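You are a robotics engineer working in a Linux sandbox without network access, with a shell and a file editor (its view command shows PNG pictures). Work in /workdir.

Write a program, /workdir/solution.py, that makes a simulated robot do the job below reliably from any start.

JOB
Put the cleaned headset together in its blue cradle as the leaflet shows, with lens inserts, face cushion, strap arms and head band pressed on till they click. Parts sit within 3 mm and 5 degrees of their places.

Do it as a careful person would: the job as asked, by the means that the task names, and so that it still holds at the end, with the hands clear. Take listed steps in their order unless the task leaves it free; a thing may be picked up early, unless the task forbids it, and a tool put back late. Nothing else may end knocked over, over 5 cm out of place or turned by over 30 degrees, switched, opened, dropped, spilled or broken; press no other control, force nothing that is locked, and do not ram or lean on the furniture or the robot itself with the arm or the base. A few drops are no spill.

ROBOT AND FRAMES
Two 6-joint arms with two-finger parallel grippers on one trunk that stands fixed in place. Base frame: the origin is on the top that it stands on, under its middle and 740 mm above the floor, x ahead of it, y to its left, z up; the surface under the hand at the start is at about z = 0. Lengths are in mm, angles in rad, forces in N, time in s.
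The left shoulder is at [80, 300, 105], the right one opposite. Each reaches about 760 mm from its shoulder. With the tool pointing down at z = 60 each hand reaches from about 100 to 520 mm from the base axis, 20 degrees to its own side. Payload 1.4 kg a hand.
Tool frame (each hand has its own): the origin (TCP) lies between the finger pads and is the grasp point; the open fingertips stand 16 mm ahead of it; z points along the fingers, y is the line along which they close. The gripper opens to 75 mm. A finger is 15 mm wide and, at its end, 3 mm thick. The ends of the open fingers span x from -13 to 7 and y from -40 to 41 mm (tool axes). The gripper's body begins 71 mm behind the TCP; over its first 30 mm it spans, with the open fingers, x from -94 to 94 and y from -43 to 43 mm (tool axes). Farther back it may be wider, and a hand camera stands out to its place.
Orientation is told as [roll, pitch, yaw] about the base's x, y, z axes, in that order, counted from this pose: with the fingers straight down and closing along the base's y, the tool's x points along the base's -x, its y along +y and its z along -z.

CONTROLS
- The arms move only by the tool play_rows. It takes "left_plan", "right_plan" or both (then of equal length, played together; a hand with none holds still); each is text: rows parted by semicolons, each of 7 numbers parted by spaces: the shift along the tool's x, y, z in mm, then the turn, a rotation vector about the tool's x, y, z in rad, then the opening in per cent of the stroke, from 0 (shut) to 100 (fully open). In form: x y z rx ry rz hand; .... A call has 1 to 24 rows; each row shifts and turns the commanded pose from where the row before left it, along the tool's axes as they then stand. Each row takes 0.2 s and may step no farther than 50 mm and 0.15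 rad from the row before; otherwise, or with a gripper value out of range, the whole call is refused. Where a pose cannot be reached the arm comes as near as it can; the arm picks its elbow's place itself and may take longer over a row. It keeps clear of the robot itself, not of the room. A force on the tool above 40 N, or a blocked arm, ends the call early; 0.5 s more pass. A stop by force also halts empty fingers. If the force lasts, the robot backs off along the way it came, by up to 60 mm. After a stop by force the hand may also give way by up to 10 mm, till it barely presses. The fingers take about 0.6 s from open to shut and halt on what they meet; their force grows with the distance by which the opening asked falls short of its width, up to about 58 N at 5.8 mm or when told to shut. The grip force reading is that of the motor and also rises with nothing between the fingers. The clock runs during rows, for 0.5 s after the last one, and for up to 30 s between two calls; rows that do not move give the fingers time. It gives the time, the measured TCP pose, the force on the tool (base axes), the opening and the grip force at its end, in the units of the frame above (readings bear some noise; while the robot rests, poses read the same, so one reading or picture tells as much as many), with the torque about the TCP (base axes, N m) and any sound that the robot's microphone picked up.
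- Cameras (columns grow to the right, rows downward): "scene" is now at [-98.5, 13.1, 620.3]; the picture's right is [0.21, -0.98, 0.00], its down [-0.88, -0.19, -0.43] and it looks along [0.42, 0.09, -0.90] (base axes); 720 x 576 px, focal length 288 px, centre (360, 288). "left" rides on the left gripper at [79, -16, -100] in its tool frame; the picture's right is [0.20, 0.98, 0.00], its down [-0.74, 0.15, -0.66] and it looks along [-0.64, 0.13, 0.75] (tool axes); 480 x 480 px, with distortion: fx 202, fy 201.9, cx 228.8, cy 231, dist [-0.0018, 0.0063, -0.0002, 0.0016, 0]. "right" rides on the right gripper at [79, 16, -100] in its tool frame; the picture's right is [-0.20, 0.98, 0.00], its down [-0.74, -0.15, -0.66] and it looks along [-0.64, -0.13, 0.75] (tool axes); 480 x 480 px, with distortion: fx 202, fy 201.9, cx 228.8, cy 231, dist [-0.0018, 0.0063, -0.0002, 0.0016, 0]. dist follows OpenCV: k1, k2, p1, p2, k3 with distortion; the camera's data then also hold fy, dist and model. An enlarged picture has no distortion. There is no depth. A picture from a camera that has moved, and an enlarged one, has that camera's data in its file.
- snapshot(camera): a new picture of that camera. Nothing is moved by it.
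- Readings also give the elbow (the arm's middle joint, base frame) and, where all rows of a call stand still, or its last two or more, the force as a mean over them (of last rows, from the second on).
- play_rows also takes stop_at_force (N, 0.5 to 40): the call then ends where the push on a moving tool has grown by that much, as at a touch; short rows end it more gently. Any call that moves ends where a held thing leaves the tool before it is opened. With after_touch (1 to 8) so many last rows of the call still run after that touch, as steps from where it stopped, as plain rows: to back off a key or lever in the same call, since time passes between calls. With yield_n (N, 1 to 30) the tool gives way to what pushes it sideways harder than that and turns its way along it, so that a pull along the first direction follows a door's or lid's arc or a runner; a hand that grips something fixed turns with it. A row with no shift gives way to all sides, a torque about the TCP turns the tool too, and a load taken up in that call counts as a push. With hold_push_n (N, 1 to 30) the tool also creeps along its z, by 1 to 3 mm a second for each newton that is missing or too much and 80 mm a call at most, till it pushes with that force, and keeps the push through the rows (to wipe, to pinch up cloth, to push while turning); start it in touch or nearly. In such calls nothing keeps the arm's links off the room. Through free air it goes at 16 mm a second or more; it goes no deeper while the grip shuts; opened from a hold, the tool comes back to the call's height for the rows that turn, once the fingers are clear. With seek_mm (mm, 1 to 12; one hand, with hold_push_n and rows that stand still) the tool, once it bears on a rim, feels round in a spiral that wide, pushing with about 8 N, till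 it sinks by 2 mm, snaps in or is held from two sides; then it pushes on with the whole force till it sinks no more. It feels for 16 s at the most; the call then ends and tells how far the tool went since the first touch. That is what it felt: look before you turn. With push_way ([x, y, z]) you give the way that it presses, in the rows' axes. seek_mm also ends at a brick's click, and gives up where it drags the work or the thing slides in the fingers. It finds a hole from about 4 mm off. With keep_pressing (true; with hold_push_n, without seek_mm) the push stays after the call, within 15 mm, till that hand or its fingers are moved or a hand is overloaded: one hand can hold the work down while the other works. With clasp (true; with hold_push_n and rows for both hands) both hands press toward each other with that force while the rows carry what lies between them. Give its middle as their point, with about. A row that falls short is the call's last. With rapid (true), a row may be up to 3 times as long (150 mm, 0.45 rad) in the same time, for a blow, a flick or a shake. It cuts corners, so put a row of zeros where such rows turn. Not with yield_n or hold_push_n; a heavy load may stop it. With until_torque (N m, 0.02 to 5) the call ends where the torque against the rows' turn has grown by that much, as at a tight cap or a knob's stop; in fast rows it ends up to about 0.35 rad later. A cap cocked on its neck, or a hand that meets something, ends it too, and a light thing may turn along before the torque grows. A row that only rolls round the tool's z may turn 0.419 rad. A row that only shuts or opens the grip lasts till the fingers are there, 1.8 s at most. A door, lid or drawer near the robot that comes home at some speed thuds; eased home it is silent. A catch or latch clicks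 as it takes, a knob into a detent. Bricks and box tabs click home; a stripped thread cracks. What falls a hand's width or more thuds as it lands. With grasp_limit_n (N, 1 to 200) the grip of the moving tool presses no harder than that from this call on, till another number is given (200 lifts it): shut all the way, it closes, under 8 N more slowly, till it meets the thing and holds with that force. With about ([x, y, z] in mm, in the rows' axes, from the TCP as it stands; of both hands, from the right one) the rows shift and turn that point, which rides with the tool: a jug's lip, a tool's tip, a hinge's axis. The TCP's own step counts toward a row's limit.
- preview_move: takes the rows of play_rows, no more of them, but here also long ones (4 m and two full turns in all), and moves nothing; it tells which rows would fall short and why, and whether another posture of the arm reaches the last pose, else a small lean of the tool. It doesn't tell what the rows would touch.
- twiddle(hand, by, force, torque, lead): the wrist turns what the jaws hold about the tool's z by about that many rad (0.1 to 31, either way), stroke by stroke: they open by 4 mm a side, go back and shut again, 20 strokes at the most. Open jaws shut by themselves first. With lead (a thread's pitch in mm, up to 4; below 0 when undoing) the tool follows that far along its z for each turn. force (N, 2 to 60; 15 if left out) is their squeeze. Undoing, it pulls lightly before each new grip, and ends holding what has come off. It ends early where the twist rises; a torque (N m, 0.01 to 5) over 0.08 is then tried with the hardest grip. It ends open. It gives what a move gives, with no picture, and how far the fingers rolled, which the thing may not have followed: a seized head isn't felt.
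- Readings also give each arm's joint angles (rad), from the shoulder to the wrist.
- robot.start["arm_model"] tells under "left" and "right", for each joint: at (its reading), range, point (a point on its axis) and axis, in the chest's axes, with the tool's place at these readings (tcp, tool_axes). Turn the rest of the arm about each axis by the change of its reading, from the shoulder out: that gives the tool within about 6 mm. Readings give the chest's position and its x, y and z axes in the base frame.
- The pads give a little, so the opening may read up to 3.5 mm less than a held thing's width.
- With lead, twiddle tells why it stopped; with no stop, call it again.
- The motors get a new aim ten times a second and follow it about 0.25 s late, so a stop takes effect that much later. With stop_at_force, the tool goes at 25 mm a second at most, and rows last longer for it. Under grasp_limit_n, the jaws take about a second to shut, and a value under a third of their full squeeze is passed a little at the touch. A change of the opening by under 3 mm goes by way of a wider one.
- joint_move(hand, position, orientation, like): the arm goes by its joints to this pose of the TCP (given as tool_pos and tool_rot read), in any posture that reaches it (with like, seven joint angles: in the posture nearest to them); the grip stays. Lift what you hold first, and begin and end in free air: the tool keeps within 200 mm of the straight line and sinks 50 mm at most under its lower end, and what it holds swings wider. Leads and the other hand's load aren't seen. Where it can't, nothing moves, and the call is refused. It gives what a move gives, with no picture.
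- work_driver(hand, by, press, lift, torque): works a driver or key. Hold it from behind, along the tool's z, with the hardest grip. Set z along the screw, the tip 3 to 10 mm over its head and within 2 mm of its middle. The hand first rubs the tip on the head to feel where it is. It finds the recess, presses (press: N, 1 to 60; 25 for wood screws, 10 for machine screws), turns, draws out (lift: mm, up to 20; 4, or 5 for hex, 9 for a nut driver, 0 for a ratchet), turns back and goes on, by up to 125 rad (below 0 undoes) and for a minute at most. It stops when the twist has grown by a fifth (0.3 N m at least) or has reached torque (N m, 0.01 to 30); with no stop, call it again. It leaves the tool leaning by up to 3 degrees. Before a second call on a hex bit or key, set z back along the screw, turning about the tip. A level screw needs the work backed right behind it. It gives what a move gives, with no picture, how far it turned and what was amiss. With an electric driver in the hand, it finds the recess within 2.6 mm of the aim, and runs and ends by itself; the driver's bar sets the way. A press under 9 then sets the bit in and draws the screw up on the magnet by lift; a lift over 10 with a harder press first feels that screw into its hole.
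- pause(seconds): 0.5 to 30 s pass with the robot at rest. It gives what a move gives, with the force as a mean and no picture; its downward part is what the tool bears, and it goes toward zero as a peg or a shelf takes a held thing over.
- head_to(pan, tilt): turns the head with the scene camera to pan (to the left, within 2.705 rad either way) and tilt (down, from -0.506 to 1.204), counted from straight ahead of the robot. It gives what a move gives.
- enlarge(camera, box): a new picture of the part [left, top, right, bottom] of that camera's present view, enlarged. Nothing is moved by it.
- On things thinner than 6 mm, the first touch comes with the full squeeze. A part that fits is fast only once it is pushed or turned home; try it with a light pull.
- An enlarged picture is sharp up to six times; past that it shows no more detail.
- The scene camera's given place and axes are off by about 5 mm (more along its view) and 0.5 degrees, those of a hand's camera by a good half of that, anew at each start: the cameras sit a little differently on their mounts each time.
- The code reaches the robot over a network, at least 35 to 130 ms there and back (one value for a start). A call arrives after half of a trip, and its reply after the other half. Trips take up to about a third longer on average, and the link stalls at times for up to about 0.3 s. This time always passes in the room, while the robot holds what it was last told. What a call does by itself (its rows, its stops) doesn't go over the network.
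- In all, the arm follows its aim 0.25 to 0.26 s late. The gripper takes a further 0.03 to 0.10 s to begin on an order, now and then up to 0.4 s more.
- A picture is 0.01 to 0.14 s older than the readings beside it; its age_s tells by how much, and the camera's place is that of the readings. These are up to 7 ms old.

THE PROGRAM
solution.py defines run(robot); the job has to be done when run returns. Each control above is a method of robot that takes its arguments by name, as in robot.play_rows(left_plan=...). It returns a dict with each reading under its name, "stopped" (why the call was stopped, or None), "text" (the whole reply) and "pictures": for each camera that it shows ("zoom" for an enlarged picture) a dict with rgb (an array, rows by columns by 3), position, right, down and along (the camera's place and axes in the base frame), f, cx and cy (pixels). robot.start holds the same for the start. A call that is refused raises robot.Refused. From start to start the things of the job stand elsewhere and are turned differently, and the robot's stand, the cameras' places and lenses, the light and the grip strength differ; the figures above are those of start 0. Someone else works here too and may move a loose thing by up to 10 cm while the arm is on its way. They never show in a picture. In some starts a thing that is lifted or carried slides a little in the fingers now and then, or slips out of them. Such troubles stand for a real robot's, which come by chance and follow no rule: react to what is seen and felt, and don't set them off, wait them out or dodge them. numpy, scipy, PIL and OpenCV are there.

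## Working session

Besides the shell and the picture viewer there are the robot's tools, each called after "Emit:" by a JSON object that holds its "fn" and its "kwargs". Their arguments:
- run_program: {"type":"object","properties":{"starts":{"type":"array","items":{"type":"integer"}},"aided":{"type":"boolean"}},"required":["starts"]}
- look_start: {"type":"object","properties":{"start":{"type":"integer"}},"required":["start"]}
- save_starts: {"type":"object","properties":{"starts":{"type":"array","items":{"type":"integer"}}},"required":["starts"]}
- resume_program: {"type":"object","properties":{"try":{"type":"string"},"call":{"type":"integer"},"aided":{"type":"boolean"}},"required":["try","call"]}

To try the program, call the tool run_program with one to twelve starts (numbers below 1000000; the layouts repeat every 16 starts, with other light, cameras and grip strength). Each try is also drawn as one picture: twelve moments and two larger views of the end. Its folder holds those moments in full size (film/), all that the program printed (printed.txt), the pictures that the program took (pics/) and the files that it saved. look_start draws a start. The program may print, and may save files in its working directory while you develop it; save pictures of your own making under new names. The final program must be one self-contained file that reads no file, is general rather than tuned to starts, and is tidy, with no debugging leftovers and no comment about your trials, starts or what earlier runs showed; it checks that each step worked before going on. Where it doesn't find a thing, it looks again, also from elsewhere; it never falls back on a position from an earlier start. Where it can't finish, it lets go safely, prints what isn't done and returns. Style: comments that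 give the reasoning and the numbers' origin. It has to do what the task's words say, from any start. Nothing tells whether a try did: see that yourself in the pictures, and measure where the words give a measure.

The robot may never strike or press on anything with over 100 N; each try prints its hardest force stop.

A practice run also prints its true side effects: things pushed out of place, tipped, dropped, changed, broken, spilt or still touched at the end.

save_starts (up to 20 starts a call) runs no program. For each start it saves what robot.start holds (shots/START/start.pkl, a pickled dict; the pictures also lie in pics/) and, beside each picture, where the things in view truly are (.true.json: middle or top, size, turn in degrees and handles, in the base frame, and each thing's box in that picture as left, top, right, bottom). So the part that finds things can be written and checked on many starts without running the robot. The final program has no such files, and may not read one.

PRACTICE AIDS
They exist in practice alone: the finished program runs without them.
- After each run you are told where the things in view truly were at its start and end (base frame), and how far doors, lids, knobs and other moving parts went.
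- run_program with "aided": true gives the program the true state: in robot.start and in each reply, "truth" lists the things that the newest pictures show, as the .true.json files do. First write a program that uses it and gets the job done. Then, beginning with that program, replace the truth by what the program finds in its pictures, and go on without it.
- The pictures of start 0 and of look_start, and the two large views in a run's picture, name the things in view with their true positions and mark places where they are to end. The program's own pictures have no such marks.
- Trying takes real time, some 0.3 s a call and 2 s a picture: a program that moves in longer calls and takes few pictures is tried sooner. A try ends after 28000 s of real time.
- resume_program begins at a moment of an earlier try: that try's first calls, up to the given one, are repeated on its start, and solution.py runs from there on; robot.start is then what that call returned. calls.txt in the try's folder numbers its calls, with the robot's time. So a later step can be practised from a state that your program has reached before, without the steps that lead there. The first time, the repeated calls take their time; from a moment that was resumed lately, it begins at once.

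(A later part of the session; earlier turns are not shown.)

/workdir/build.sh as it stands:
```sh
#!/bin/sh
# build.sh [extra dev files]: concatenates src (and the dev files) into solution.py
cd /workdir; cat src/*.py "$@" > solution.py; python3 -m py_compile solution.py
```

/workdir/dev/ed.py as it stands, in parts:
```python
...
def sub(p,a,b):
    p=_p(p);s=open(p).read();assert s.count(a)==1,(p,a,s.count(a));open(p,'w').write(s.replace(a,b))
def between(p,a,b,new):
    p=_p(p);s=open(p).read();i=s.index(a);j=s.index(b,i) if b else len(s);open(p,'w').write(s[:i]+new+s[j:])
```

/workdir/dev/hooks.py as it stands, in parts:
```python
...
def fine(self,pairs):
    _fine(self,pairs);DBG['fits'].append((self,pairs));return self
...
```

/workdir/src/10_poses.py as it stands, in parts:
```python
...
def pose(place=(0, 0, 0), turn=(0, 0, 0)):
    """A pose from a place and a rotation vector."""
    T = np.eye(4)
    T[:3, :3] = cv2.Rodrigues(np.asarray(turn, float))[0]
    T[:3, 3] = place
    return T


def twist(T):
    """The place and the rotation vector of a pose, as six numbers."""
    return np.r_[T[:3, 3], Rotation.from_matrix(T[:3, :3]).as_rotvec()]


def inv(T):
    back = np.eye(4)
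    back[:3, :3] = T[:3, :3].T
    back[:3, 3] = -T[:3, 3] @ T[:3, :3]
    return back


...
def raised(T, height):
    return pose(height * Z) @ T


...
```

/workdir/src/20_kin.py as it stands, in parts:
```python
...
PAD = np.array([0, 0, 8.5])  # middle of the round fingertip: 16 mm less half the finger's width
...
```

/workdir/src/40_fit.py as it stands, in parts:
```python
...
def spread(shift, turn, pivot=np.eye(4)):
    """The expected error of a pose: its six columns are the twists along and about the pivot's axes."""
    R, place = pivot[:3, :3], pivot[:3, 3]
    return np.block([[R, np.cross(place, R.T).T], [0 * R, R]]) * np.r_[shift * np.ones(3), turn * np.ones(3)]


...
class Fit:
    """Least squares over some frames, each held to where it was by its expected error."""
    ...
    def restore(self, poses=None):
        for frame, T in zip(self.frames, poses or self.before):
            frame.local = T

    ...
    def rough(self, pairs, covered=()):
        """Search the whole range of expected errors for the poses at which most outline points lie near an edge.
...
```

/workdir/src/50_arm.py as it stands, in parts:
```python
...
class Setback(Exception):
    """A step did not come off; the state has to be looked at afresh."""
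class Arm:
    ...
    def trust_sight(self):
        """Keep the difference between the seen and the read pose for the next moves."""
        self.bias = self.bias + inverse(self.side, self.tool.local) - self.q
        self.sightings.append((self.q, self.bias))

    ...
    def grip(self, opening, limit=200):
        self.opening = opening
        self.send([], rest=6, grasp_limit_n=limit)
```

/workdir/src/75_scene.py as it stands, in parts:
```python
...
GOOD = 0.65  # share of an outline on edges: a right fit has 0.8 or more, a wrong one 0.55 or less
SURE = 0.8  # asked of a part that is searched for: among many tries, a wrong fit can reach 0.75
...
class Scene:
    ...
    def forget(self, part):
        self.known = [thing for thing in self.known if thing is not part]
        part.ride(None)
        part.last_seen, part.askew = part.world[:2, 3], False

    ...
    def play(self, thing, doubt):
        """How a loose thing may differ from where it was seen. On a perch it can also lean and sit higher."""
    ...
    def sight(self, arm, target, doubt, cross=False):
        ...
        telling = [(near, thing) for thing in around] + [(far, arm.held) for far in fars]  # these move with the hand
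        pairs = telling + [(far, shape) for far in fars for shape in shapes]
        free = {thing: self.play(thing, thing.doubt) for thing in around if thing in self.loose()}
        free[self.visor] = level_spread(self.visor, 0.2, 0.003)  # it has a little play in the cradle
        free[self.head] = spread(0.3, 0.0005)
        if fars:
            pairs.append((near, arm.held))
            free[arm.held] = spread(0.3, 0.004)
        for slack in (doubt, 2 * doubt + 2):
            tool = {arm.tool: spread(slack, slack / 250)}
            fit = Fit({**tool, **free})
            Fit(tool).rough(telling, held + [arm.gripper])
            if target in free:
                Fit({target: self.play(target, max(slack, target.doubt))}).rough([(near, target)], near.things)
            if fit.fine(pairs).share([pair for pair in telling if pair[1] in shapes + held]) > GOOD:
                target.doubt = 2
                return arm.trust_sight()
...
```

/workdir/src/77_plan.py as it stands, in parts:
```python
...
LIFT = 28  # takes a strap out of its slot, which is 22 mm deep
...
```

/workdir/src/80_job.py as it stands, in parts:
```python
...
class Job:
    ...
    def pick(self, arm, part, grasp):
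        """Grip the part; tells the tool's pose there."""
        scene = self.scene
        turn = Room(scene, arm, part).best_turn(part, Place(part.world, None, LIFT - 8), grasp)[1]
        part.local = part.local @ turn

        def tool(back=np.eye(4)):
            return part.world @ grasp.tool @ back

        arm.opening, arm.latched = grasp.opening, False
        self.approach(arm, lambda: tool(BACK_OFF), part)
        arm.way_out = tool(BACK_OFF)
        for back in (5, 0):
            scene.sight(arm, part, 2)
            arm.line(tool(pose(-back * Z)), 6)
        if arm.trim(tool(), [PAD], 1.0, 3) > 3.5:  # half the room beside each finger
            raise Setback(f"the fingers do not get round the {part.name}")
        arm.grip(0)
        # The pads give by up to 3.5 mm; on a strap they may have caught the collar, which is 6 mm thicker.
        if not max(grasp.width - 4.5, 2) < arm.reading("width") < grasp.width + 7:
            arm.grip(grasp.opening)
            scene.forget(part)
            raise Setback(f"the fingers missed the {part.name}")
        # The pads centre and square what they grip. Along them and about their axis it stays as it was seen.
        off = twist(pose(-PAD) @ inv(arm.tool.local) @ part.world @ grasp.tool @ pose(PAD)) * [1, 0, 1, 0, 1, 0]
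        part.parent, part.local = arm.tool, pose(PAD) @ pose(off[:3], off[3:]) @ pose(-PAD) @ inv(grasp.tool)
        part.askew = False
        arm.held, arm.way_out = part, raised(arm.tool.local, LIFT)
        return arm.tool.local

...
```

```bash
cd /workdir && cat src/10_poses.py src/20_kin.py src/40_fit.py
```

```text
import collections
import contextlib
import itertools

import cv2
import numpy as np
from scipy.linalg import block_diag
from scipy.spatial import cKDTree
from scipy.spatial.transform import Rotation

# ---------------------------------------------------------------------------
# Poses: 4 x 4 matrices, lengths in mm, angles in rad
# ---------------------------------------------------------------------------

X, Y, Z = np.eye(3)
DOWN = np.diag([-1.0, 1, -1, 1])  # the tool at orientation [0, 0, 0]


def pose(place=(0, 0, 0), turn=(0, 0, 0)):
    """A pose from a place and a rotation vector."""
    T = np.eye(4)
    T[:3, :3] = cv2.Rodrigues(np.asarray(turn, float))[0]
    T[:3, 3] = place
    return T


def twist(T):
    """The place and the rotation vector of a pose, as six numbers."""
    return np.r_[T[:3, 3], Rotation.from_matrix(T[:3, :3]).as_rotvec()]


def inv(T):
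    back = np.eye(4)
    back[:3, :3] = T[:3, :3].T
    back[:3, 3] = -T[:3, 3] @ T[:3, :3]
    return back


def apply(T, points):
    return np.asarray(points, float) @ T[:3, :3].T + T[:3, 3]


def raised(T, height):
    return pose(height * Z) @ T


def heading(T):
    return np.arctan2(T[1, 0], T[0, 0])


def norm(v):
    return np.linalg.norm(v, axis=-1)


class Frame:
    """A pose that rides on another one (on the base frame if there is none)."""

    def __init__(self, local, parent=None):
        self.local, self.parent = local, parent

    @property
    def world(self):
        return self.parent.world @ self.local if self.parent else self.local

    def lineage(self):
        return [self] + (self.parent.lineage() if self.parent else [])

    def ride(self, parent):
        """Change the parent without moving."""
        self.local = inv(parent.world) @ self.world if parent else self.world
        self.parent = parent


# ---------------------------------------------------------------------------
# Kinematics and bulk of an arm. Link lengths and joint ranges are those of
# robot.start["arm_model"], without its third joint, which cannot move.
# ---------------------------------------------------------------------------

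SIDES = {"left": 1, "right": -1}
LOWEST = np.array([-2.583, -1.536, 0.5, -1.536, 0.035, -2.059])  # the elbow stays 0.5 rad bent
HIGHEST = np.array([3.019, 2.059, 3.054, 1.536, 3.107, 2.059])
UPPER_ARM, FOREARM, WRIST, HAND = 264.0, (-60.0, 0, 245.0), 74.2, (44.0, 0, 166.1)
PAD = np.array([0, 0, 8.5])  # middle of the round fingertip: 16 mm less half the finger's width


def arm_base(side):
    return np.array([60.0, 300 * SIDES[side], 105])


def joint_frames(side, q):
    """The frame after each joint, the joint axes in those frames, and the tool's pose."""
    s = SIDES[side]
    axes = (-s * Z, Y, Y, Y, -s * X, -s * Z)
    offsets = (arm_base(side), 20 * X, UPPER_ARM * Z, FOREARM, WRIST * Z, 0 * Z)
    T, frames = np.eye(4), []
    for axis, offset, angle in zip(axes, offsets, q - [0, 0, 0, 0, np.pi / 2, 0]):
        T = T @ pose(offset, axis * angle)
        frames.append(T)
    return frames, axes, T @ pose(HAND)


def forward(side, q):
    return joint_frames(side, q)[2]


def inverse(side, T):
    """Joint angles, elbow up. Beyond reach the elbow comes out straight, which is out of range."""
    s = SIDES[side]
    wrist = T[:3, 3] - T[:3, :3] @ HAND - arm_base(side)
    azimuth = np.arctan2(wrist[1], wrist[0])
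    M = pose(turn=-azimuth * Z)[:3, :3] @ T[:3, :3]
    pitch = np.arctan2(M[0, 2], M[2, 2]) % (2 * np.pi)
    out = np.hypot(wrist[0], wrist[1]) - 20 - WRIST * np.sin(pitch)
    up = wrist[2] - WRIST * np.cos(pitch)
    forearm = norm(FOREARM)
    bend = np.arccos(np.clip((out ** 2 + up ** 2 - UPPER_ARM ** 2 - forearm ** 2) / (2 * UPPER_ARM * forearm), -1, 1))
    shoulder = np.arctan2(out, up) - np.arctan2(forearm * np.sin(bend), UPPER_ARM + forearm * np.cos(bend))
    elbow = bend - np.arctan2(FOREARM[0], FOREARM[2])
    return np.array([-s * azimuth, shoulder, elbow, pitch - shoulder - elbow,
                     np.pi / 2 + s * np.arcsin(np.clip(M[1, 2], -1, 1)), -s * np.arctan2(M[1, 0], M[1, 1])])


def leeway(q):
    """How far the nearest joint is from the end of its range."""
    return min((q - LOWEST).min(), (HIGHEST - q).min())


def jacobian(side, q, point):
    """How a point that rides with the tool moves with each joint (3 x 6)."""
    frames, axes, _ = joint_frames(side, q)
    return np.array([np.cross(T[:3, :3] @ axis, point - T[:3, 3]) for T, axis in zip(frames, axes)]).T


# A finger is a wedge with a fin toward -x. Levels: z, least x, greatest x, thickness.
FINGER = ((14.5, -4, 4, 3), (9, -11, 7, 3.4), (2, -17, 7, 4.6), (-7, -24, 7, 7), (-18, -33, 7, 11),
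          (-31, -44, 7, 16), (-45, -58, 9, 22), (-60, -92, 11, 26))


def hand_spheres(side, width):
    """The gripper as spheres (x, y, z, radius) in the tool frame."""
    spheres = [(x, way * (width + t) / 2, z, t / 2) for z, x0, x1, t in FINGER for way in (-1, 1)
               for x in np.linspace(x0 + t / 2, x1 - t / 2, 2 if z > 10 else 4)]
    spheres += [(x, y, -86, 22) for x in (-76, -44, -10) for y in (-26, 26)]
    lens_side = -16 * SIDES[side]
    spheres += [(-44, 0, -125, 36), (10, lens_side / 3, -125, 12), (35, lens_side / 2, -118, 12),
                (58, lens_side, -114, 12), (85, lens_side, -108, 22)]
    return np.array(spheres, float)


# The links as spheres: joint frame, then x, y, z in it and the radius.
LINKS = ([(1, 0, 0, z, 48) for z in (70, 135, 200)] + [(2, 0, 0, 0, 55)]
         + [(2, -60, 0, z, 42) for z in (30, 85, 140, 195)] + [(3, 0, 0, 0, 48), (3, 0, 0, 40, 48), (4, 0, 0, 0, 48)])


# The arms' feet and the head's mast, which leans back, as spheres. They are some 20 mm larger than
# life: this is where preview_move has the robot keep clear of itself.
FEET = [(65, s * 300 + y, z, radius) for s in SIDES.values()
        for y, z, radius in ((-74, 30, 54), (-37, 30, 54), (37, 30, 54), (74, 30, 54), (0, 50, 72), (0, 95, 72))]
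BODY = np.array(FEET + [(-z / 3, 0, z, 75 if z < 60 else 52) for z in range(10, 500, 40)])


def arm_spheres(side, q, hand):
    """The links and the given tool-frame spheres in the base frame."""
    frames, _, tool = joint_frames(side, q)
    links = np.array([np.r_[apply(frames[j], place), radius] for j, *place, radius in LINKS])
    return np.vstack([links, np.c_[apply(tool, hand[:, :3]), hand[:, 3]]])


# ---------------------------------------------------------------------------
# Measuring: the shapes' edges are laid on the edges in the pictures
# ---------------------------------------------------------------------------


def camera_pose(picture):
    u, _, v = np.linalg.svd(np.c_[picture["right"], picture["down"], picture["along"]])
    T = pose(picture["position"])
    T[:3, :3] = u @ v
    return T


class View:
    """A picture, the frame of its camera, and the things and spheres that may block the sight."""

    def __init__(self, picture, camera, things=(), spheres=np.zeros((0, 4))):
        self.rgb, self.camera, self.things, self.spheres = picture["rgb"], camera, list(things), spheres
        self.smooth = cv2.GaussianBlur(self.rgb.astype(np.float32), (0, 0), 0.8)
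        self.f, self.centre = picture["f"], np.array([picture["cx"], picture["cy"]])
        self.size, self.nearness = np.array(self.rgb.shape[1::-1]), {}

    def pixels(self, points):
        """Where points of the base frame show."""
        local = apply(inv(self.camera.world), points)
        return local[..., :2] / np.maximum(local[..., 2:], 1) * self.f + self.centre

    def behind_spheres(self, points):
        eye = self.camera.world[:3, 3]
        sight, centres = points - eye, self.spheres[:, :3] - eye
        along = sight / norm(sight)[:, None] @ centres.T
        return (((centres ** 2).sum(1) - along ** 2 < self.spheres[:, 3] ** 2)
                & (along > 0) & (along < norm(sight)[:, None])).any(1)

    def outline(self, thing, gap=4):
        """The thing's edge points that nothing hides, in its own frame, and their normals."""
        to_camera = inv(self.camera.world)
        T = to_camera @ thing.world
        points, normals = thing.mesh.outline(T, gap / self.f)
        rays = points[:, :2] / points[:, 2:]
        pixels = rays * self.f + self.centre
        k = np.flatnonzero(((pixels > 3) & (pixels < self.size - 4)).all(1))
        k = k[thing.mesh.nearness(T, rays[k] + normals[k] * 0.3 / self.f) < 1 / (points[k, 2] - 0.8)]
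        k = k[~self.behind_spheres(apply(self.camera.world, points[k]))]
        for other in self.things:
            if other is thing or not len(k):
                continue
            extent = self.pixels(other.corners())
            if (extent.min(0) > pixels[k].max(0)).any() or (extent.max(0) < pixels[k].min(0)).any():
                continue
            for aside in (-3, 3):  # an edge within 3 pixels of being hidden is left out too
                near = other.mesh.nearness(to_camera @ other.world, rays[k] + normals[k] * aside / self.f)
                k = k[near < 1 / (points[k, 2] - 1.5)]
        return apply(inv(T), points[k]), normals[k]

    def edges_across(self, pixels, normals, reach):
        """The three strongest edges along each normal: their offsets in pixels and their contrast."""
        steps = np.arange(-reach - 2, reach + 3)
        profile = 0
        for aside in (-1.5, 0, 1.5):
            at = pixels[:, None] + aside * (normals[:, ::-1] * [-1, 1])[:, None] + steps[:, None] * normals[:, None]
            profile = profile + cv2.remap(self.smooth, (at - 0.5).astype(np.float32), None, cv2.INTER_LINEAR,
                                          borderMode=cv2.BORDER_REPLICATE) / 3
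        slope = norm(profile[:, 2:] - profile[:, :-2])
        before, here, after = slope[:, :-2], slope[:, 1:-1], slope[:, 2:]
        light = (profile[:, 3:-1] + profile[:, 1:-3]).mean(2) / 2 + 40
        contrast = np.where((here > before) & (here >= after), here / light, 0)
        offsets = steps[2:-2] + 0.5 * (before - after) / np.minimum(before - 2 * here + after, -1e-6)
        best = np.argsort(-contrast, axis=1)[:, :3]
        contrast = np.take_along_axis(contrast, best, 1)
        return np.where(contrast > 0.06, np.take_along_axis(offsets, best, 1), 99), contrast  # 0.06: above the grain

    def edge_nearness(self, covered):
        """By tolerance and for 8 directions, how near each pixel is to an edge; none count on the covered things."""
        if covered not in self.nearness:
            gx, gy = (cv2.Sobel(self.smooth, cv2.CV_32F, *way) / 4 for way in ((1, 0), (0, 1)))
            xx, yy, xy = (gx * gx).sum(2), (gy * gy).sum(2), (gx * gy).sum(2)
            angle = np.arctan2(2 * xy, xx - yy) / 2
            contrast = 1000 * np.sqrt(xx + yy) / (self.smooth.mean(2) + 40)
            edges = cv2.Canny(np.int16(contrast * np.cos(angle)), np.int16(contrast * np.sin(angle)), 55, 90, L2gradient=True) > 0
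            edges &= cv2.dilate(self.mask(covered), np.ones((7, 7), np.uint8)) == 0
            distances = np.array([cv2.distanceTransform(np.uint8(~(edges & (np.cos(2 * (angle - a)) > 0.75))), cv2.DIST_L2, 3)
                                  for a in np.arange(8, dtype=np.float32) * np.pi / 8])
            self.nearness = {covered: {}}
            for tolerance in (8, 6, 4, 3, 2):
                near = 1 / (1 + (np.minimum(distances, 999) / tolerance) ** 2)
                near -= 0.7 * np.array([cv2.blur(m, (8 * tolerance,) * 2) for m in near])  # clutter earns nothing
                near[:, [0, -1]] = near[:, :, [0, -1]] = 0
                self.nearness[covered][tolerance] = near
        return self.nearness[covered]

    def exposure(self, thing):
        """The share of a thing that is in the picture, and hidden by nothing but itself and what rides on it."""
        to_camera = inv(self.camera.world)
        points = apply(thing.world, thing.cloud[::len(thing.cloud) // 100])
        pixels, local = self.pixels(points), apply(to_camera, points)
        k = np.flatnonzero(((pixels > 0) & (pixels < self.size)).all(1) & ~self.behind_spheres(points))
        for other in self.things:
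            if thing not in other.lineage():
                k = k[other.mesh.nearness(to_camera @ other.world, local[k, :2] / local[k, 2:]) < 1 / (local[k, 2] - 1.5)]
        return len(k) / len(points)

    def mask(self, things, arms=False):
        mask = np.zeros(self.rgb.shape[:2], np.uint8)
        if arms:
            coarse = np.stack(np.meshgrid(*(np.arange(2, end, 4) for end in self.size)), -1)
            far = apply(self.camera.world, 2000 * level((coarse.reshape(-1, 2) - self.centre) / self.f, 1))
            mask = cv2.resize(np.uint8(self.behind_spheres(far)).reshape(coarse.shape[:2]), mask.shape[::-1])
        for thing in things:
            for triangle in np.clip(self.pixels(thing.corners()), -9999, 9999).astype(np.int32)[thing.mesh.faces]:
                cv2.fillConvexPoly(mask, triangle, 1)
        return mask


def spread(shift, turn, pivot=np.eye(4)):
    """The expected error of a pose: its six columns are the twists along and about the pivot's axes."""
    R, place = pivot[:3, :3], pivot[:3, 3]
    return np.block([[R, np.cross(place, R.T).T], [0 * R, R]]) * np.r_[shift * np.ones(3), turn * np.ones(3)]


def level_spread(thing, shift, turn):
    """For a thing that rests on the table: it slides and turns about the upright, and hardly more."""
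    upright = inv(thing.world) @ pose(thing.corners().mean(0))
    return spread(np.array([shift, shift, 0.1]), np.array([0.002, 0.002, turn]), upright)


class Fit:
    """Least squares over some frames, each held to where it was by its expected error."""

    def __init__(self, free):
        self.frames = list(free)
        self.scale = block_diag(*free.values())  # the unknowns are counted in expected errors
        self.found = {}

    def poses(self):
        return [frame.local for frame in self.frames]

    def restore(self, poses=None):
        for frame, T in zip(self.frames, poses or self.before):
            frame.local = T

    def shift(self, unknowns):
        self.restore([T @ pose(t[:3], t[3:]) for T, t in zip(self.poses(), (self.scale @ unknowns).reshape(-1, 6))])

    def slopes(self, view, thing, points, normals):
        """How far each point moves along its normal, in pixels, with each unknown."""
        camera = view.camera.world
        points = apply(thing.world, points)
        local = apply(inv(camera), points)
        pull = view.f / local[:, 2:] * np.c_[normals, -(normals * local[:, :2]).sum(1) / local[:, 2]] @ camera[:3, :3].T
        columns = []
        for frame in self.frames:
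            sign = (frame in thing.lineage()) - (frame in view.camera.lineage())
            own = sign * pull @ frame.world[:3, :3]
            columns += [own, np.cross(apply(inv(frame.world), points), own)]
        return np.hstack(columns) @ self.scale

    def step(self, terms):
        """One Gauss-Newton step over (slopes, misses, weights) terms."""
        drift = np.concatenate([twist(inv(T) @ frame.local) for T, frame in zip(self.before, self.frames)])
        matrix, target = np.eye(len(drift)), -np.linalg.solve(self.scale, drift)
        for slopes, misses, weights in terms:
            matrix += slopes.T * weights @ slopes
            target += slopes.T * weights @ misses
        self.shift(np.linalg.solve(matrix, target))

    def rough(self, pairs, covered=()):
        """Search the whole range of expected errors for the poses at which most outline points lie near an edge.

        Thousands of guesses are scored with a wide tolerance; the best 150 then each climb on their own
        as it narrows, so that a near miss on the wrong edges cannot crowd out the right fit.
        """
        rng, sights = np.random.default_rng(0), []
        for view in dict.fromkeys(view for view, _ in pairs):
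            outlines = [(thing, *view.outline(thing)) for seen_in, thing in pairs if seen_in is view]
            pixels = np.vstack([view.pixels(apply(thing.world, points)) for thing, points, _ in outlines])
            if len(pixels) < 20:
                continue
            few = np.unique(np.linspace(0, len(pixels) - 1, 200).astype(int))
            normals = np.vstack([normals for _, _, normals in outlines])[few]
            slopes = [np.vstack([self.slopes(view, thing, points, np.tile(way, (len(points), 1)))
                                 for thing, points, _ in outlines])[few] for way in np.eye(2)]
            ways = np.round(np.arctan2(normals[:, 1], normals[:, 0]) * 8 / np.pi).astype(int) % 8
            hidden = tuple(thing for thing in covered if thing in view.things and (view, thing) not in pairs)
            sights.append((view, hidden, pixels[few].T.astype(np.float32), np.float32(slopes), ways))
        if not sights:
            return self
        stacked = np.vstack([np.vstack(slopes) for _, _, _, slopes, _ in sights])
        gains, directions = np.linalg.eigh(stacked.T @ stacked * 2 / len(stacked))  # pixels squared, by direction
        guesses = 1.3 * rng.standard_normal((6000, 1, len(gains)))
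        guesses[0] = 0
        for tolerance in (8, 8, 6, 4, 4, 3, 2, 2):
            scores = -0.5 * (guesses ** 2).sum(-1)
            for view, hidden, pixels, slopes, ways in sights:
                x, y = (np.clip(at + guesses.astype(np.float32) @ slope.T, 0, end - 1).astype(np.int32)
                        for at, slope, end in zip(pixels, slopes, view.size))
                scores += 0.25 * view.edge_nearness(hidden)[tolerance][ways, y, x].sum(-1)
            best = guesses[np.arange(len(guesses)), scores.argmax(1)][np.argsort(-scores.max(1))[:150]]
            strides = np.minimum(0.6 * tolerance / np.sqrt(np.abs(gains) + 1), 0.4)
            steps = rng.standard_normal((len(best), 30, len(gains))) * strides
            steps[:, 0] = 0
            guesses = best[:, None] + steps @ directions.T
        self.shift(best[0])
        return self

    def fine(self, pairs):
        """Fit (view, thing) pairs, with a reach and a tolerance in pixels that narrow from round to round."""
        for reach, tolerance in ((8, 4), (6, 2), (4, 1.2), (3, 0.8)):
            matches = []
            for view, thing in pairs:
                points, normals = view.outline(thing)
                self.found[view, thing] = np.zeros(0)
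                if len(points):
                    pixels = view.pixels(apply(thing.world, points))
                    matches.append((view, thing, points, normals, pixels, *view.edges_across(pixels, normals, reach)))
            for _ in range(4):
                terms = []
                for view, thing, points, normals, pixels, offsets, contrast in matches:
                    misses = offsets - ((view.pixels(apply(thing.world, points)) - pixels) * normals).sum(1)[:, None]
                    weights = contrast / (contrast + 0.15) / (1 + (misses / tolerance) ** 2) ** 2
                    best = np.arange(len(points)), weights.argmax(1)
                    self.found[view, thing] = misses[best]
                    # Neighbouring points err together, so each counts for less than its own precision;
                    # and a thing that fits badly is probably hidden, so its few matches are chance.
                    credit = 0.5 * np.mean(np.abs(misses[best]) < 2 * tolerance) ** 2
                    terms.append((self.slopes(view, thing, points, normals), misses[best], credit * weights[best] / tolerance))
                self.step(terms)
        return self

    def share(self, pairs):
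        """The share of the outline in these (view, thing) pairs that lies on an edge; 0 if hardly any is in sight."""
        misses = np.concatenate([self.found[pair] for pair in pairs if pair in self.found] + [[]])
        return np.mean(np.abs(misses) < 1.5) if len(misses) >= 25 else 0.0
```

```bash
cd /workdir && cat src/30_shapes.py; cat dev/hooks.py; cat dev/drop.py; cat dev/sum.sh dev/brief.sh; cat dev/recs.py; cat dev/ed.py
```

```text
# ---------------------------------------------------------------------------
# Shapes, as measured with the cameras. Each stands on z = 0 with its long
# side along x; the visor's nose notch and the rings' gaps face -y.
# ---------------------------------------------------------------------------

SHARP, SMOOTH, PLAIN = 2, 1, 0  # which edges of a solid show: creases too, its outline, none


def loft(rings, kind=SMOOTH):
    """A closed solid through rings of equally many points: vertices, triangles, kind."""
    rings = np.asarray(rings, float)
    count, n, _ = rings.shape
    vertices = np.vstack([rings.reshape(-1, 3), rings[0].mean(0), rings[-1].mean(0)])
    i = np.arange(n)
    j = (i + 1) % n
    last = (count - 1) * n
    faces = [np.c_[j, i, np.full(n, count * n)], np.c_[i + last, j + last, np.full(n, count * n + 1)]]
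    for a in range(0, last, n):
        faces += [np.c_[i + a, j + a, j + a + n], np.c_[i + a, j + a + n, i + a + n]]
    faces = np.vstack(faces)
    return vertices, faces if np.linalg.det(vertices[faces]).sum() > 0 else faces[:, ::-1], kind


def level(xy, z):
    return np.c_[xy, np.full(len(xy), float(z))]


def lathe(x, y, profile, n=28, kind=SMOOTH):
    """A round solid from (radius, z) pairs; the polygon is widened to the circle's mean radius."""
    a = np.arange(n) * 2 * np.pi / n
    circle = np.c_[np.cos(a), np.sin(a)] * (1 + (1 - np.cos(np.pi / n)) * 2 / 3)
    return loft([level(r * circle + [x, y], z) for r, z in profile], kind)


def disc(x, y, radius, z, n=28):
    """A round mark on a face: a glass, a hole, a screw head."""
    return lathe(x, y, [(radius, z + 0.05), (radius - 1, z + 0.1)], n)


def rounded(a, b, r, n):
    """The outline of a rectangle with half sides a, b and corners of radius r in n pieces."""
    t = np.linspace(0, np.pi / 2, n + 1)
    return np.vstack([np.c_[sx * (a - r) + r * np.cos(t + u), sy * (b - r) + r * np.sin(t + u)]
                      for sx, sy, u in ((1, -1, -np.pi / 2), (1, 1, 0), (-1, 1, np.pi / 2), (-1, -1, np.pi))])


def box(x, y, a, b, z0, z1, fillet=0.0, kind=SMOOTH):
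    if not fillet:
        return loft([level(np.array([[a, -b], [a, b], [-a, b], [-a, -b]]) + [x, y], z) for z in (z0, z1)], kind)
    near = 0.29 * fillet  # 1 - cos 45 degrees
    steps = [(fillet, z0), (near, z0 + near), (0, z0 + fillet), (0, z1 - fillet), (near, z1 - near), (fillet, z1)]
    return loft([level(rounded(a - d, b - d, max(fillet - d, 0.05), 2) + [x, y], z) for d, z in steps], kind)


def sweep(path, sections):
    """Rings from cross-sections (outward, z) along a level path."""
    d = np.diff(path, axis=0)
    d /= norm(d)[:, None]
    along = np.vstack([d[:1], d[1:] + d[:-1], d[-1:]])
    along /= norm(along)[:, None]
    return np.array([np.c_[p + np.outer(s[:, 0], [u[1], -u[0]]), s[:, 1]] for p, u, s in zip(path, along, sections)])


class Mesh:
    """Solids that can be drawn: which edges show from a camera, and what they hide."""

    def __init__(self, solids):
        starts = np.cumsum([0] + [len(v) for v, _, _ in solids])
        self.vertices = np.vstack([v for v, _, _ in solids])
        self.faces = np.vstack([f + start for (_, f, _), start in zip(solids, starts)])
        corners = self.vertices[self.faces]
        cross = np.cross(corners[:, 1] - corners[:, 0], corners[:, 2] - corners[:, 0])
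        self.areas = norm(cross) / 2
        self.normals = cross / (2 * self.areas[:, None] + 1e-12)
        # Each edge belongs to two faces, so sorting pairs them up.
        edges = np.sort(self.faces[:, [0, 1, 1, 2, 2, 0]].reshape(-1, 2), axis=1)
        order = np.lexsort(edges.T)
        pairs = (order // 3).reshape(-1, 2)
        kinds = np.concatenate([np.full(len(f), kind) for _, f, kind in solids])[pairs[:, 0]]
        flatness = (self.normals[pairs[:, 0]] * self.normals[pairs[:, 1]]).sum(1)
        keep = (flatness < 0.99999) & (kinds != PLAIN)
        self.edges, self.pairs = edges[order[::2]][keep], pairs[keep]
        self.creases = ((flatness < 0.5) & (kinds == SHARP))[keep]

    def by_area(self, count):
        """So many faces, each as often as its area is large."""
        total = np.cumsum(self.areas)
        return np.searchsorted(total, (np.arange(count) + 0.5) / count * total[-1])

    def surface(self, count):
        """Points strewn evenly over the faces."""
        mixes = np.random.default_rng(0).dirichlet(np.ones(3), count)
        return (self.vertices[self.faces[self.by_area(count)]] * mixes[:, :, None]).sum(1)

    def facing(self, T):
        return ((inv(T)[:3, 3] - self.vertices[self.faces[:, 0]]) * self.normals).sum(1) > 0

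    def nearness(self, T, rays):
        """1 / depth of the nearest face along each ray (x, y, 1), or 0. T is the pose in the camera."""
        corners = apply(T, self.vertices)[self.faces[self.facing(T)]]
        corners = corners[np.abs(np.linalg.det(corners)) > 1e-6]
        if not len(corners) or not len(rays):
            return np.zeros(len(rays))
        # A ray hits a triangle where it is a positive mix of the three corners.
        mix = np.linalg.inv(corners).astype(np.float32)
        rays = level(rays, 1).astype(np.float32)
        a, b, c = (rays @ mix[:, :, k].T for k in range(3))
        return np.where(np.minimum(np.minimum(a, b), c) >= 0, a + b + c, 0).max(1)

    def outline(self, T, spacing):
        """Points on the edges that face the camera, with their normals in the picture."""
        front = self.facing(T)[self.pairs]
        index = np.flatnonzero((front[:, 0] != front[:, 1]) | (front[:, 0] & self.creases))
        ends = apply(T, self.vertices)[self.edges[index]]
        ahead = ends[:, :, 2].min(1) > 15
        index, ends = index[ahead], ends[ahead]
        span = np.diff(ends[:, :, :2] / ends[:, :, 2:], axis=1)[:, 0]
        length = np.minimum(norm(span), 3)
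        total = np.cumsum(length)
        at = np.arange(spacing / 2, length.sum() - 1e-9, spacing)
        k = np.searchsorted(total, at)
        t = 1 - (total[k] - at) / length[k]
        t = t * ends[k, 0, 2] / (t * ends[k, 0, 2] + (1 - t) * ends[k, 1, 2])  # undo the perspective
        points = ends[k, 0] + t[:, None] * (ends[k, 1] - ends[k, 0])
        normals = span[k, ::-1] * [1, -1] / norm(span[k])[:, None]
        out = self.normals[self.pairs[index[k]]].sum(1) @ T[:3, :3].T
        inward = (normals * (out[:, :2] - out[:, 2:] * points[:, :2] / points[:, 2:])).sum(1) < 0
        normals[inward] *= -1
        return points, normals


PLATE, BARREL_TOP, PIN_TOP = 53.0, 61.0, 70.0  # heights on the visor, from the table
BARREL, PIN, SOCKET = (32.0, 4.0), 75.0, 91.5  # places on the visor, either side of its middle
SLOTS = ((0, 0, 8), (56, 0, 8))  # where the straps stand in their rack
BOTH = (-1, 1)


def cradle_shape():
    solids = [box(0, 0, 115, 70, 0, 8, 1.5, SHARP)]
    for s, t in itertools.product(BOTH, BOTH):
        solids += [disc(s * 103, t * 58, 3.8, 9.2, 12), box(s * 40, t * 53.1, 12.7, 6.8, 6, 23.8, 1.5)]
    return Mesh(solids)


def visor_shape():
    def face(a, b, r, z):
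        return level(np.vstack([rounded(a, b, r, 6), [[-18.6, -b], [-7.85, -24.3], [7.85, -24.3], [18.6, -b]]]), z)

    solids = [loft([face(84.9, 46, 29.5, z) for z in (8, 48.5)]),
              loft([face(82.8, 44.7, 29.2, z) for z in (49.5, PLATE)], SHARP)]
    for s in BOTH:
        x, y = s * BARREL[0], BARREL[1]
        solids += [lathe(x, y, [(18.9, PLATE), (18.9, 57), (17, BARREL_TOP)]), disc(x, y, 15.9, BARREL_TOP),
                   lathe(s * PIN, 0, [(2.9, PLATE), (2.9, PIN_TOP - 2), (1.9, PIN_TOP)], 10),
                   box(s * SOCKET, 0, 6.35, 14.3, 18, PLATE)]
    return Mesh(solids)


def lens_shape():
    return Mesh([lathe(0, 0, [(23, 0), (23, 12.2), (22, 13.2)], 36), disc(0, 0, 17.8, 13.2, 36)])


def open_ring(back=()):
    """The middle line of the spacer and the cushion, from one side of the gap round to the other."""
    corners = rounded(PIN, 37, 22, 4)
    return np.vstack([[[23, -37]], corners[:10], np.array([[x, 37] for x in back]).reshape(-1, 2),
                      corners[10:], [[-23, -37]]])


def spacer_shape():
    path, wall, height = open_ring(), 3.83, 9.85
    solids = [loft(sweep(path, [np.array([[-wall, 0], [wall, 0], [wall, height], [-wall, height]])] * len(path)), SHARP)]
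    for s in BOTH:
        solids += [lathe(s * PIN, 0, [(7.55, 0), (7.55, height + 0.02)], 16, SHARP), disc(s * PIN, 0, 3.3, height, 12)]
    return Mesh(solids)


def cushion_shape():
    def section(top):  # a hard base 8.1 mm high under a rounded pad of foam
        foam = top - 8.1
        half = np.array([[4.34, 0], [4.34, 8.1], [5.89, 8.4], [6.29, 8.1 + 0.27 * foam], [4.97, 8.1 + 0.92 * foam],
                         [2.64, 8.1 + 1.04 * foam]])
        return np.vstack([half, half[::-1] * [-1, 1]])

    tops = [21.4, 25.4, 27.4, 29.4, 30.4, 31.3, 31.8, 30.9, 30.1, 27.9, 25.8, 22.4, 21.3]
    ring = loft(sweep(open_ring((35, 15, -15, -35)), [section(top) for top in tops + tops[::-1]]))
    return Mesh([ring] + [lathe(s * PIN, 0, [(7.36, 0), (7.36, 9)], 16) for s in BOTH])


def strap_shape():
    def blade(*steps):
        return loft([level(rounded(a, b, 0.8, 2), z) for a, b, z in steps])

    return Mesh([blade((2.1, 9, 0), (3, 11.1, 3), (3, 11.1, 92.5)), box(0, 0, 5.9, 13.9, 91.5, 98.6, 1.2),
                 blade((3, 11.1, 98.6), (3, 11.1, 117.5), (2.2, 9.3, 119.7))])


def band_shape():
    t = np.linspace(0, np.pi, 21)
    path = np.c_[91.7 * np.cos(t), 27.4 + 52.3 * np.sin(t)]
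    arch = sweep(path, [np.array([[-1.8, -13.3], [1.8, -13.3], [1.8, 13.3], [-1.8, 13.3]])] * len(path))
    return Mesh([loft(arch[:, :, [0, 2, 1]]), box(0, 0, 30.9, 16.75, 70.85, 88.8, 3),
                 lathe(0, 0, [(11.95, 88.8), (11.95, 91.5)], 24)]
                + [box(s * SOCKET, 0, 6.5, 14.4, 0, 26.7) for s in BOTH])


def rack_shape():
    return Mesh([box(28, 0, 50, 25, 0, 8.2, kind=SHARP)] + [box(x, 0, 11.6, 19.5, 8.2, 30.3, kind=SHARP) for x, _, _ in SLOTS])


def leaflet_shape(margin=0):
    """A board that leans back from its front edge at y = 0, with a margin in front and at the sides."""
    return Mesh([loft([[[x, -margin, 0], [x, 4, 0], [x, 141, 263], [x, 137 - margin, 265]]
                       for x in (-210 - margin, 210 + margin)])])


def gripper_shape(width):
    """The gripper as its own camera sees it."""
    levels = ((16, -0.44, 1.16, 1.57, 1.94), (13, -8.05, 6.96, 2.12, 1.99), (-12.1, -27.2, 5.87, 7.57, 6.52),
              (-48, -56, 6.3, 22.2, 17.8))
    finger = np.array([[[x0, 0, z], [x1, 0, z], [x1, t1, z], [x0, t0, z]] for z, x0, x1, t1, t0 in levels])
    return Mesh([loft((finger + [0, width / 2, 0]) * [1, s, 1]) for s in BOTH]
                + [box(-40, 0, 52, 80, -170, -47, kind=PLAIN)])


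class Thing(Frame):
    """A shape at a pose.

    marks: (colour, points) pairs by which it is found. mixups: turns about z that its colours cannot tell apart.
    """

    def __init__(self, name, mesh, parent=None, marks=(), mixups=(0,)):
        super().__init__(np.eye(4), parent)
        self.name, self.mesh, self.marks, self.mixups = name, mesh, marks, mixups
        self.cloud = mesh.surface(int(min(mesh.areas.sum() / 5, 12000)))  # a point every 2 to 3 mm
        self.rests = [np.eye(4)]  # how it may rest on the table
        self.doubt = 2.0  # by how many mm its place may be wrong
        self.askew = False  # it fell, and lies in some other way

    def corners(self):
        return apply(self.world, self.mesh.vertices)




# ===== development hooks
import pickle, time, os, builtins
np.set_printoptions(precision=1,suppress=True,linewidth=200)
DBG=dict(n=0,job=None,t0=time.time())
def overlay(view,things,k=1):
    im=cv2.resize((255*(view.rgb/255.)**0.7).astype(np.uint8),None,fx=k,fy=k,interpolation=cv2.INTER_CUBIC)
    for th in things:
        p,n=view.outline(th)
        if not len(p): continue
        px=view.pixels(apply(th.world,p));off,_=view.edges_across(px,n,3)
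        for u,r in zip(px,np.abs(off).min(1)):
            cv2.circle(im,tuple(int(v*16) for v in u*k-0.5),10,(0,255,0) if r<1.2 else (255,0,0),-1,cv2.LINE_AA,4)
    return im
def tw(T): t=twist(T);return np.r_[t[:3],np.degrees(t[3:])]
def frames_of(sc):
    d=dict(head=sc.head,cradle=sc.cradle,visor=sc.visor,leaflet=sc.leaflet,rack=sc.rack)
    for i,p in enumerate(sc.parts): d[f'p{i}']=p
    for a in sc.arms: d[a.side]=a.tool;d[a.side+'cam']=a.camera;d[a.side+'grip']=a.gripper
    return d
def record(tag,pairs):
    sc=DBG['job'].scene;F=frames_of(sc);N={id(f):k for k,f in F.items()};views=list(dict.fromkeys(v for v,t in pairs));ids=[]
    for v in views:
        DBG['n']+=1;ids.append(DBG['n'])
        cv2.imwrite(f"o{DBG['n']:03d}.jpg",overlay(v,[t for u,t in pairs if u is v])[...,::-1],[1,85])
    if not ids: return ids
    with open('views.pkl','ab') as f: pickle.dump(dict(n=ids[0],tag=tag,local={k:f.local for k,f in F.items()},parent={k:N.get(id(f.parent)) for k,f in F.items()},headgiven=sc.head.parent.local,known=[N[id(t)] for t in sc.known],
        arms={a.side:dict(motors=inverse(a.side,a.read_pose()),cmd=inverse(a.side,a.command),width=a.reading('width'),bias=a.bias) for a in sc.arms},
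        views=[dict(png=cv2.imencode('.jpg',v.rgb,[1,97])[1],f=v.f,cx=v.centre[0],cy=v.centre[1],cam=N[id(v.camera)],spheres=v.spheres,things=[N.get(id(t)) for t in v.things],fitted=[N.get(id(t)) for u,t in pairs if u is v]) for v in views]),f)
    return ids
def clock(): return max(a.reply['clock'] for a in DBG['job'].scene.arms)
_init=Job.__init__
def init(self,robot): _init(self,robot);DBG['job']=self
Job.__init__=init
_fine=Fit.fine
def fine(self,pairs):
    _fine(self,pairs);DBG['fits'].append((self,pairs));return self
Fit.fine=fine;DBG['fits']=[]
def shares(fit,pairs):
    views=list(dict.fromkeys(v for v,t in pairs));things=list(dict.fromkeys(t for v,t in pairs))
    return ' '.join(t.name.split()[-1][:3]+'/'.join('%d'%(100*fit.share([(v,t)])) for v in views if (v,t) in fit.found) for t in things)
def wrap(cls,name,report):
    old=getattr(cls,name)
    def new(self,*a,**k):
        n0=len(DBG['fits']);pre=report(self,a,None,None,None);res='FAIL'
        try:
            res=old(self,*a,**k);return res
        finally:
            report(self,a,DBG['fits'][n0:],pre,res)
            if name!='feel' or len(a)<2: del DBG['fits'][n0:]
    setattr(cls,name,new)
def r_sight(sc,a,fits,pre,res):
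    arm=a[0]
    if fits is None: return arm.tool.local,arm.held.local if arm.held else None
    if not fits: return
    fit,pairs=fits[-1]
    if len(a)>2 and arm.held and len({v for v,t in pairs})<2:
        fit=Fit({Frame(np.eye(4)):spread(1,1)});pairs=list(dict.fromkeys(p for f,ps in fits for p in ps));_fine(fit,pairs)
    print('  sight' if len(a)>2 else '  feel',record('sight',pairs),'FAIL' if res=='FAIL' else '',len(fits),shares(fit,pairs),'|',tw(inv(pre[0])@arm.tool.local),tw(pose(-PAD)@arm.held.local@inv(pre[1])@pose(PAD)) if arm.held else '')
def r_feel(sc,a,fits,pre,res):
    if len(a)<2 or fits is None: return r_sight(sc,a,fits,pre,res)
def r_confirm(sc,a,fits,pre,res):
    if fits is None: return
    eye,thing,guesses,doubt=a
    if not fits: print('  confirm',thing.name,'hidden',guesses[0][:2,3]);return
    if not res: keep=thing.local;thing.local=guesses[0]
    print('  confirm',record('confirm',fits[-1][1]),eye.side if eye else 'head',thing.name,res,[int(100*f.share(p)) for f,p in fits],tw(thing.world)[[0,1,2,5]],'from guess %.0f'%norm(thing.world[:2,3]-guesses[0][:2,3]))
    if not res: thing.local=keep
def r_plain(sc,a,fits,pre,res):
    if fits: print('  fit',record('plain',fits[-1][1]),shares(*fits[-1]),tw(inv(fits[-1][0].before[0])@fits[-1][0].frames[0].local))
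wrap(Scene,'sight',r_sight);wrap(Scene,'feel',r_feel);wrap(Scene,'confirm',r_confirm);wrap(Scene,'calibrate',r_plain);wrap(Scene,'find_leaflet',r_plain)
def r_look(sc,a,fits,pre,res):
    if fits is None: print(' look_round',a[0].side if a[0] else 'head','for',[t.name for t in sc.missing()])
wrap(Scene,'look_round',r_look)
def r_plan(pl,a,fits,pre,res):
    if fits is not None and res!='FAIL':
        part,arm,grasp,place=res
        print('==',part.name,tw(part.world)[[0,1,5]],arm.side,'w',grasp.width,'lean %.0f'%np.degrees(np.arccos(-(part.world@grasp.tool)[2,2])),'seat' if place in part.seats else 'STOP',tw(place.world)[[0,1,2,5]],'t',clock(),'real %.0f'%(time.time()-DBG['t0']))
wrap(Planner,'plan',r_plan)
def r_pick(job,a,fits,pre,res):
    if fits is not None and a[0].held: print(' held',a[0].reading('width'),'off plan',tw(pose(-PAD)@a[1].local@a[2].tool@pose(PAD)))
wrap(Job,'pick',r_pick)
def r_step(tag):
    def rep(job,a,fits,pre,res):
        if fits is not None and a[0].held: print(' '+tag,'FAIL' if res=='FAIL' else '','off',tw(inv(a[1].world)@a[0].held.world),'F',a[0].reading('force'),'clicks',a[0].latched,'t',clock())
    return rep
for nm in ('fit_on','press'): wrap(Job,nm,r_step(nm))
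_miss=Job.miss
def miss(self,arm,goal): r=_miss(self,arm,goal);print('   miss %.1f %.1f'%r,'F',arm.reading('force'));return r
Job.miss=miss
_take=Arm.take_in
def take_in(self,r):
    _take(self,r)
    for k,v in r.items():
        if not k.startswith(('left','right','chest','head pan','stopped in','stops so')) and k not in('clock','text','truth','pictures') and v: print('  >>',r['clock'],k,v)
    for l in r['text'].split('\n'):
        if l.split(':')[0] not in r: print('  >>text',l)
Arm.take_in=take_in
_lower=Job.lower
def lower(self,arm,tool,depth):
    _lower(self,arm,tool,depth);print('   lowered to',(arm.tool.local-tool)[:3,3],'clicks',arm.latched)
Job.lower=lower
_listen=Arm.listen
def listen(self,r):
    if 'zoom' in r.get('pictures',{}) and self.side=='left':
        if not DBG.get('keys'): DBG['keys']=1;print('zoom keys',list(r))
        if r.get('heard'): print('  >>zoom heard',r['heard'])
    _listen(self,r)
Arm.listen=listen
_run=run
def run(robot):
    import io,sys
    out=sys.stdout;log=open('log.txt','w',buffering=1);sys.stdout=log
    try: _run(robot)
    finally:
        sys.stdout=out;log.close()
        L=open('log.txt').read().split('\n')
        print('\n'.join(l[:110] for l in L if l and not l.startswith((' ','==','zoom'))),'| t',clock(),'real %.0f'%(time.time()-DBG['t0']))
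_trim=Arm.trim
def trim(self,T,points,within,tries=6):
    r=_trim(self,T,points,within,tries)
    if r>within: print('   trim left',(apply(self.tool.local,points)-apply(T,points)).ravel(),'leeway %.2f'%leeway(self.q-self.bias))
    return r
Arm.trim=trim
_recover=Job.recover
def recover(self,setback):
    DBG['nf']=DBG.get('nf',0)+('not found' in str(setback))
    if DBG['nf']==1 and 'not found' in str(setback): raise setback
    _recover(self,setback)
Job.recover=recover


# ===== development: drop each wanted part once, early in its carry, and leave the other parts out
_follow=Arm.follow
DROP=dict(rng=None,done=set())
def follow(self,path,free=True):
    if DROP['rng'] is None:
        DROP['rng']=np.random.default_rng(int(abs(self.robot.start['left_tool_pos'][0]*10+self.robot.start['right_tool_pos'][2]*10)))
    p=self.held
    if p and p.name in WANT_DROP and p not in DROP['done'] and len(path)>8:
        DROP['done'].add(p);k=int(DROP['rng'].integers(4,min(16,len(path)-2)))
        _follow(self,path[:k],free);print('DROP',p.name,tw(p.world)[:3].round())
        self.opening=min(self.reading('width')+6,75);self.send([path[k]],rest=3);self.opening=0;self.send([],rest=4)
        raise Setback('the held thing left the tool')
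    _follow(self,path,free)
Arm.follow=follow
_install=Job.install
def install(self,like):
    if like[0].name not in WANT_FIT:
        for p in like: p.seat=True
        return
    _install(self,like)
Job.install=install
#!/bin/sh
# sum.sh RUN : sounds and press forces by start
for d in /workdir/runs/$1_*; do echo "$(basename $d) snaps $(grep -c 'heard snap' $d/log.txt) pops $(grep -c 'heard pop' $d/log.txt) thuds $(grep -c 'thud' $d/log.txt) F $(grep '^ press' $d/log.txt | sed 's/.*F \[.*, \(.*\)\] clicks.*/\1/' | tr '\n' ' ') stops $(grep -c STOP $d/log.txt)"; done
#!/bin/sh
# brief.sh RUN_startN : the log without failed confirms and reviews of other things
grep -v "False\|hidden\|^ look_round\|^zoom\|^  fit \|lowered\|   miss" /workdir/runs/$1/log.txt | awk '/^==/{p=1} p' | grep -v "confirm.*\(lens\|spacer\|cushion\|band\)" | sed 's/  */ /g; s/\[ /[/g; s/ F \[.*clicks/ /; s/real.*//' | cut -c1-${2:-130}
exec(open('/workdir/dev/lib.py').read())
def recs(run):
    out=[]
    with open(glob.glob(f'/workdir/runs/{run}*/views.pkl')[0],'rb') as f:
        while True:
            try: out.append(pickle.load(f))
            except EOFError: return out
def rebuild(r):
    """frames, things and views of a record"""
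    F=dict(head=Frame(np.eye(4),Frame(r['headgiven'])),cradle=Thing('cradle',cradle_shape()),visor=Thing('visor',visor_shape()),leaflet=Thing('leaflet',leaflet_shape(12)),rack=Thing('rack',rack_shape()))
    for i,p in enumerate(make_parts(F["visor"])):F[f'p{i}']=p
    for s in SIDES: F[s]=Frame(np.eye(4));F[s+'cam']=Frame(np.eye(4));F[s+'grip']=Thing('gripper',gripper_shape(r['arms'][s]['width']))
    for k,f in F.items():
        f.local=r['local'][k]
        if k!='head': f.parent=F.get(r['parent'][k])
    V=[]
    for v in r['views']:
        w=View(dict(rgb=cv2.imdecode(v['png'],1),f=v['f'],cx=v['cx'],cy=v['cy']),F[v['cam']],[F[t] for t in v['things']],v['spheres']);w.fitted=[F[t] for t in v['fitted']];V.append(w)
    return F,V

class FakeRobot:
    def __init__(s,n): s.start=start(n)
def scene_at(r,n):
    """a Scene in the state of record r"""
    sc=Scene(FakeRobot(n));set_state(sc,r);return sc
def names(sc):
    d=dict(head=sc.head,cradle=sc.cradle,visor=sc.visor,leaflet=sc.leaflet,rack=sc.rack)
    for i,p in enumerate(sc.parts): d[f'p{i}']=p
    for a in sc.arms: d[a.side]=a.tool;d[a.side+'cam']=a.camera;d[a.side+'grip']=a.gripper
    return d
def set_state(sc,r):
    F=names(sc);sc.head.parent.local=r['headgiven']
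    for k,f in F.items():
        f.local=r['local'][k]
        if k!='head': f.parent=F.get(r['parent'][k])
    sc.known=[F[k] for k in r['known']]
    for a in sc.arms:
        a.held=next((p for p in sc.parts if p.parent is a.tool),None);a.bias=r['arms'][a.side]['bias']
def feed(sc,r):
    """next calls of sc.view give the record's pictures; the arms take the record's readings"""
    F=names(sc);vs=list(r['views'])
    for a in sc.arms:
        d=r['arms'][a.side];T=forward(a.side,d['motors']);rep=dict(a.reply)
        rep[a.side+'_tool_pos']=T[:3,3];rep[a.side+'_tool_rot']=Rotation.from_matrix((T@inv(DOWN))[:3,:3]).as_euler('xyz');rep[a.side+'_width']=d['width'];a.take_in(rep)
    def view(eye,things=(),margin=0):
        v=vs.pop(0);w=View(dict(rgb=cv2.imdecode(v['png'],1),f=v['f'],cx=v['cx'],cy=v['cy']),F[v['cam']],sc.known+([eye.gripper] if eye else []),v['spheres']);sc.last.append(w);return w
    sc.view=view;sc.last=[]
def tw(T): t=twist(T);return np.r_[t[:3],np.degrees(t[3:])]
def sh(sc,things):
    out=[]
    for v in sc.last:
        f=Fit({Frame(np.eye(4)):spread(1,1)}).fine([(v,t) for t in things]);out.append(' '.join('%s%d'%(t.name.split()[-1][:3],100*f.share([(v,t)])) for t in things))
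    return ' / '.join(out)
import os
def _p(p): return '/workdir/'+p if os.path.exists('/workdir/'+p) else f'/workdir/src/{p}.py'
def sub(p,a,b):
    p=_p(p);s=open(p).read();assert s.count(a)==1,(p,a,s.count(a));open(p,'w').write(s.replace(a,b))
def between(p,a,b,new):
    p=_p(p);s=open(p).read();i=s.index(a);j=s.index(b,i) if b else len(s);open(p,'w').write(s[:i]+new+s[j:])
```

```bash
cd /workdir && cp -r src /tmp/src_bak6 && cat > /tmp/e1.py <<'EOF'
exec(open('/workdir/dev/ed.py').read())
between('75_scene','''        for slack in (doubt, 2 * doubt + 2):''',None,'''        results = []
        # A loose target is searched for on its own too. Before a cluttered ground that can stray, hence the second try.
        for slack, apart in dict.fromkeys([(doubt, target in free), (doubt, False), (2 * doubt + 2, target in free)]):
            tool = {arm.tool: spread(slack, slack / 250)}
            fit = Fit({**tool, **free})
            Fit(tool).rough(telling, held + [arm.gripper])
            if apart:
                Fit({target: self.play(target, max(slack, target.doubt))}).rough([(near, target)], near.things)
            share = fit.fine(pairs).share([pair for pair in telling if pair[1] in shapes + held])
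            results.append((share * (share > GOOD) - 0.005 * slack, fit.poses()))  # of two alike, the nearer fit wins
            fit.restore()
            if share > SURE:
                break
        score, poses = max(results, key=lambda result: result[0])
        if score < 0:
            if target in self.parts:
                self.forget(target)
            raise Setback(f"the {target.name} is not seen where it should be")
        fit.restore(poses)
        target.doubt = 2
        arm.trust_sight()


''')
sub('80_job','''        arm.grip(0)
        # The pads give''','''        origin = arm.tool.local
        with contextlib.suppress(Setback):  # on a stop by force the hand backs off, and the opening tells if the part came
            arm.grip(0)
            origin = arm.tool.local
        # The pads give''')
sub('80_job','twist(pose(-PAD) @ inv(arm.tool.local) @ part.world','twist(pose(-PAD) @ inv(origin) @ part.world')
sub('80_job','''raised(arm.tool.local, LIFT)
        return arm.tool.local''','''raised(arm.tool.local, LIFT)
        return origin''')
EOF
python3 /tmp/e1.py && ./build.sh dev/hooks.py && ls runs | tail -5 && du -sh runs && df -h /workdir | tail -1
```

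```text
026_start4
026_start5
026_start6
026_start7
026_start8
7.9G	runs
/dev/vda        252G   11G   72G  13% /
```

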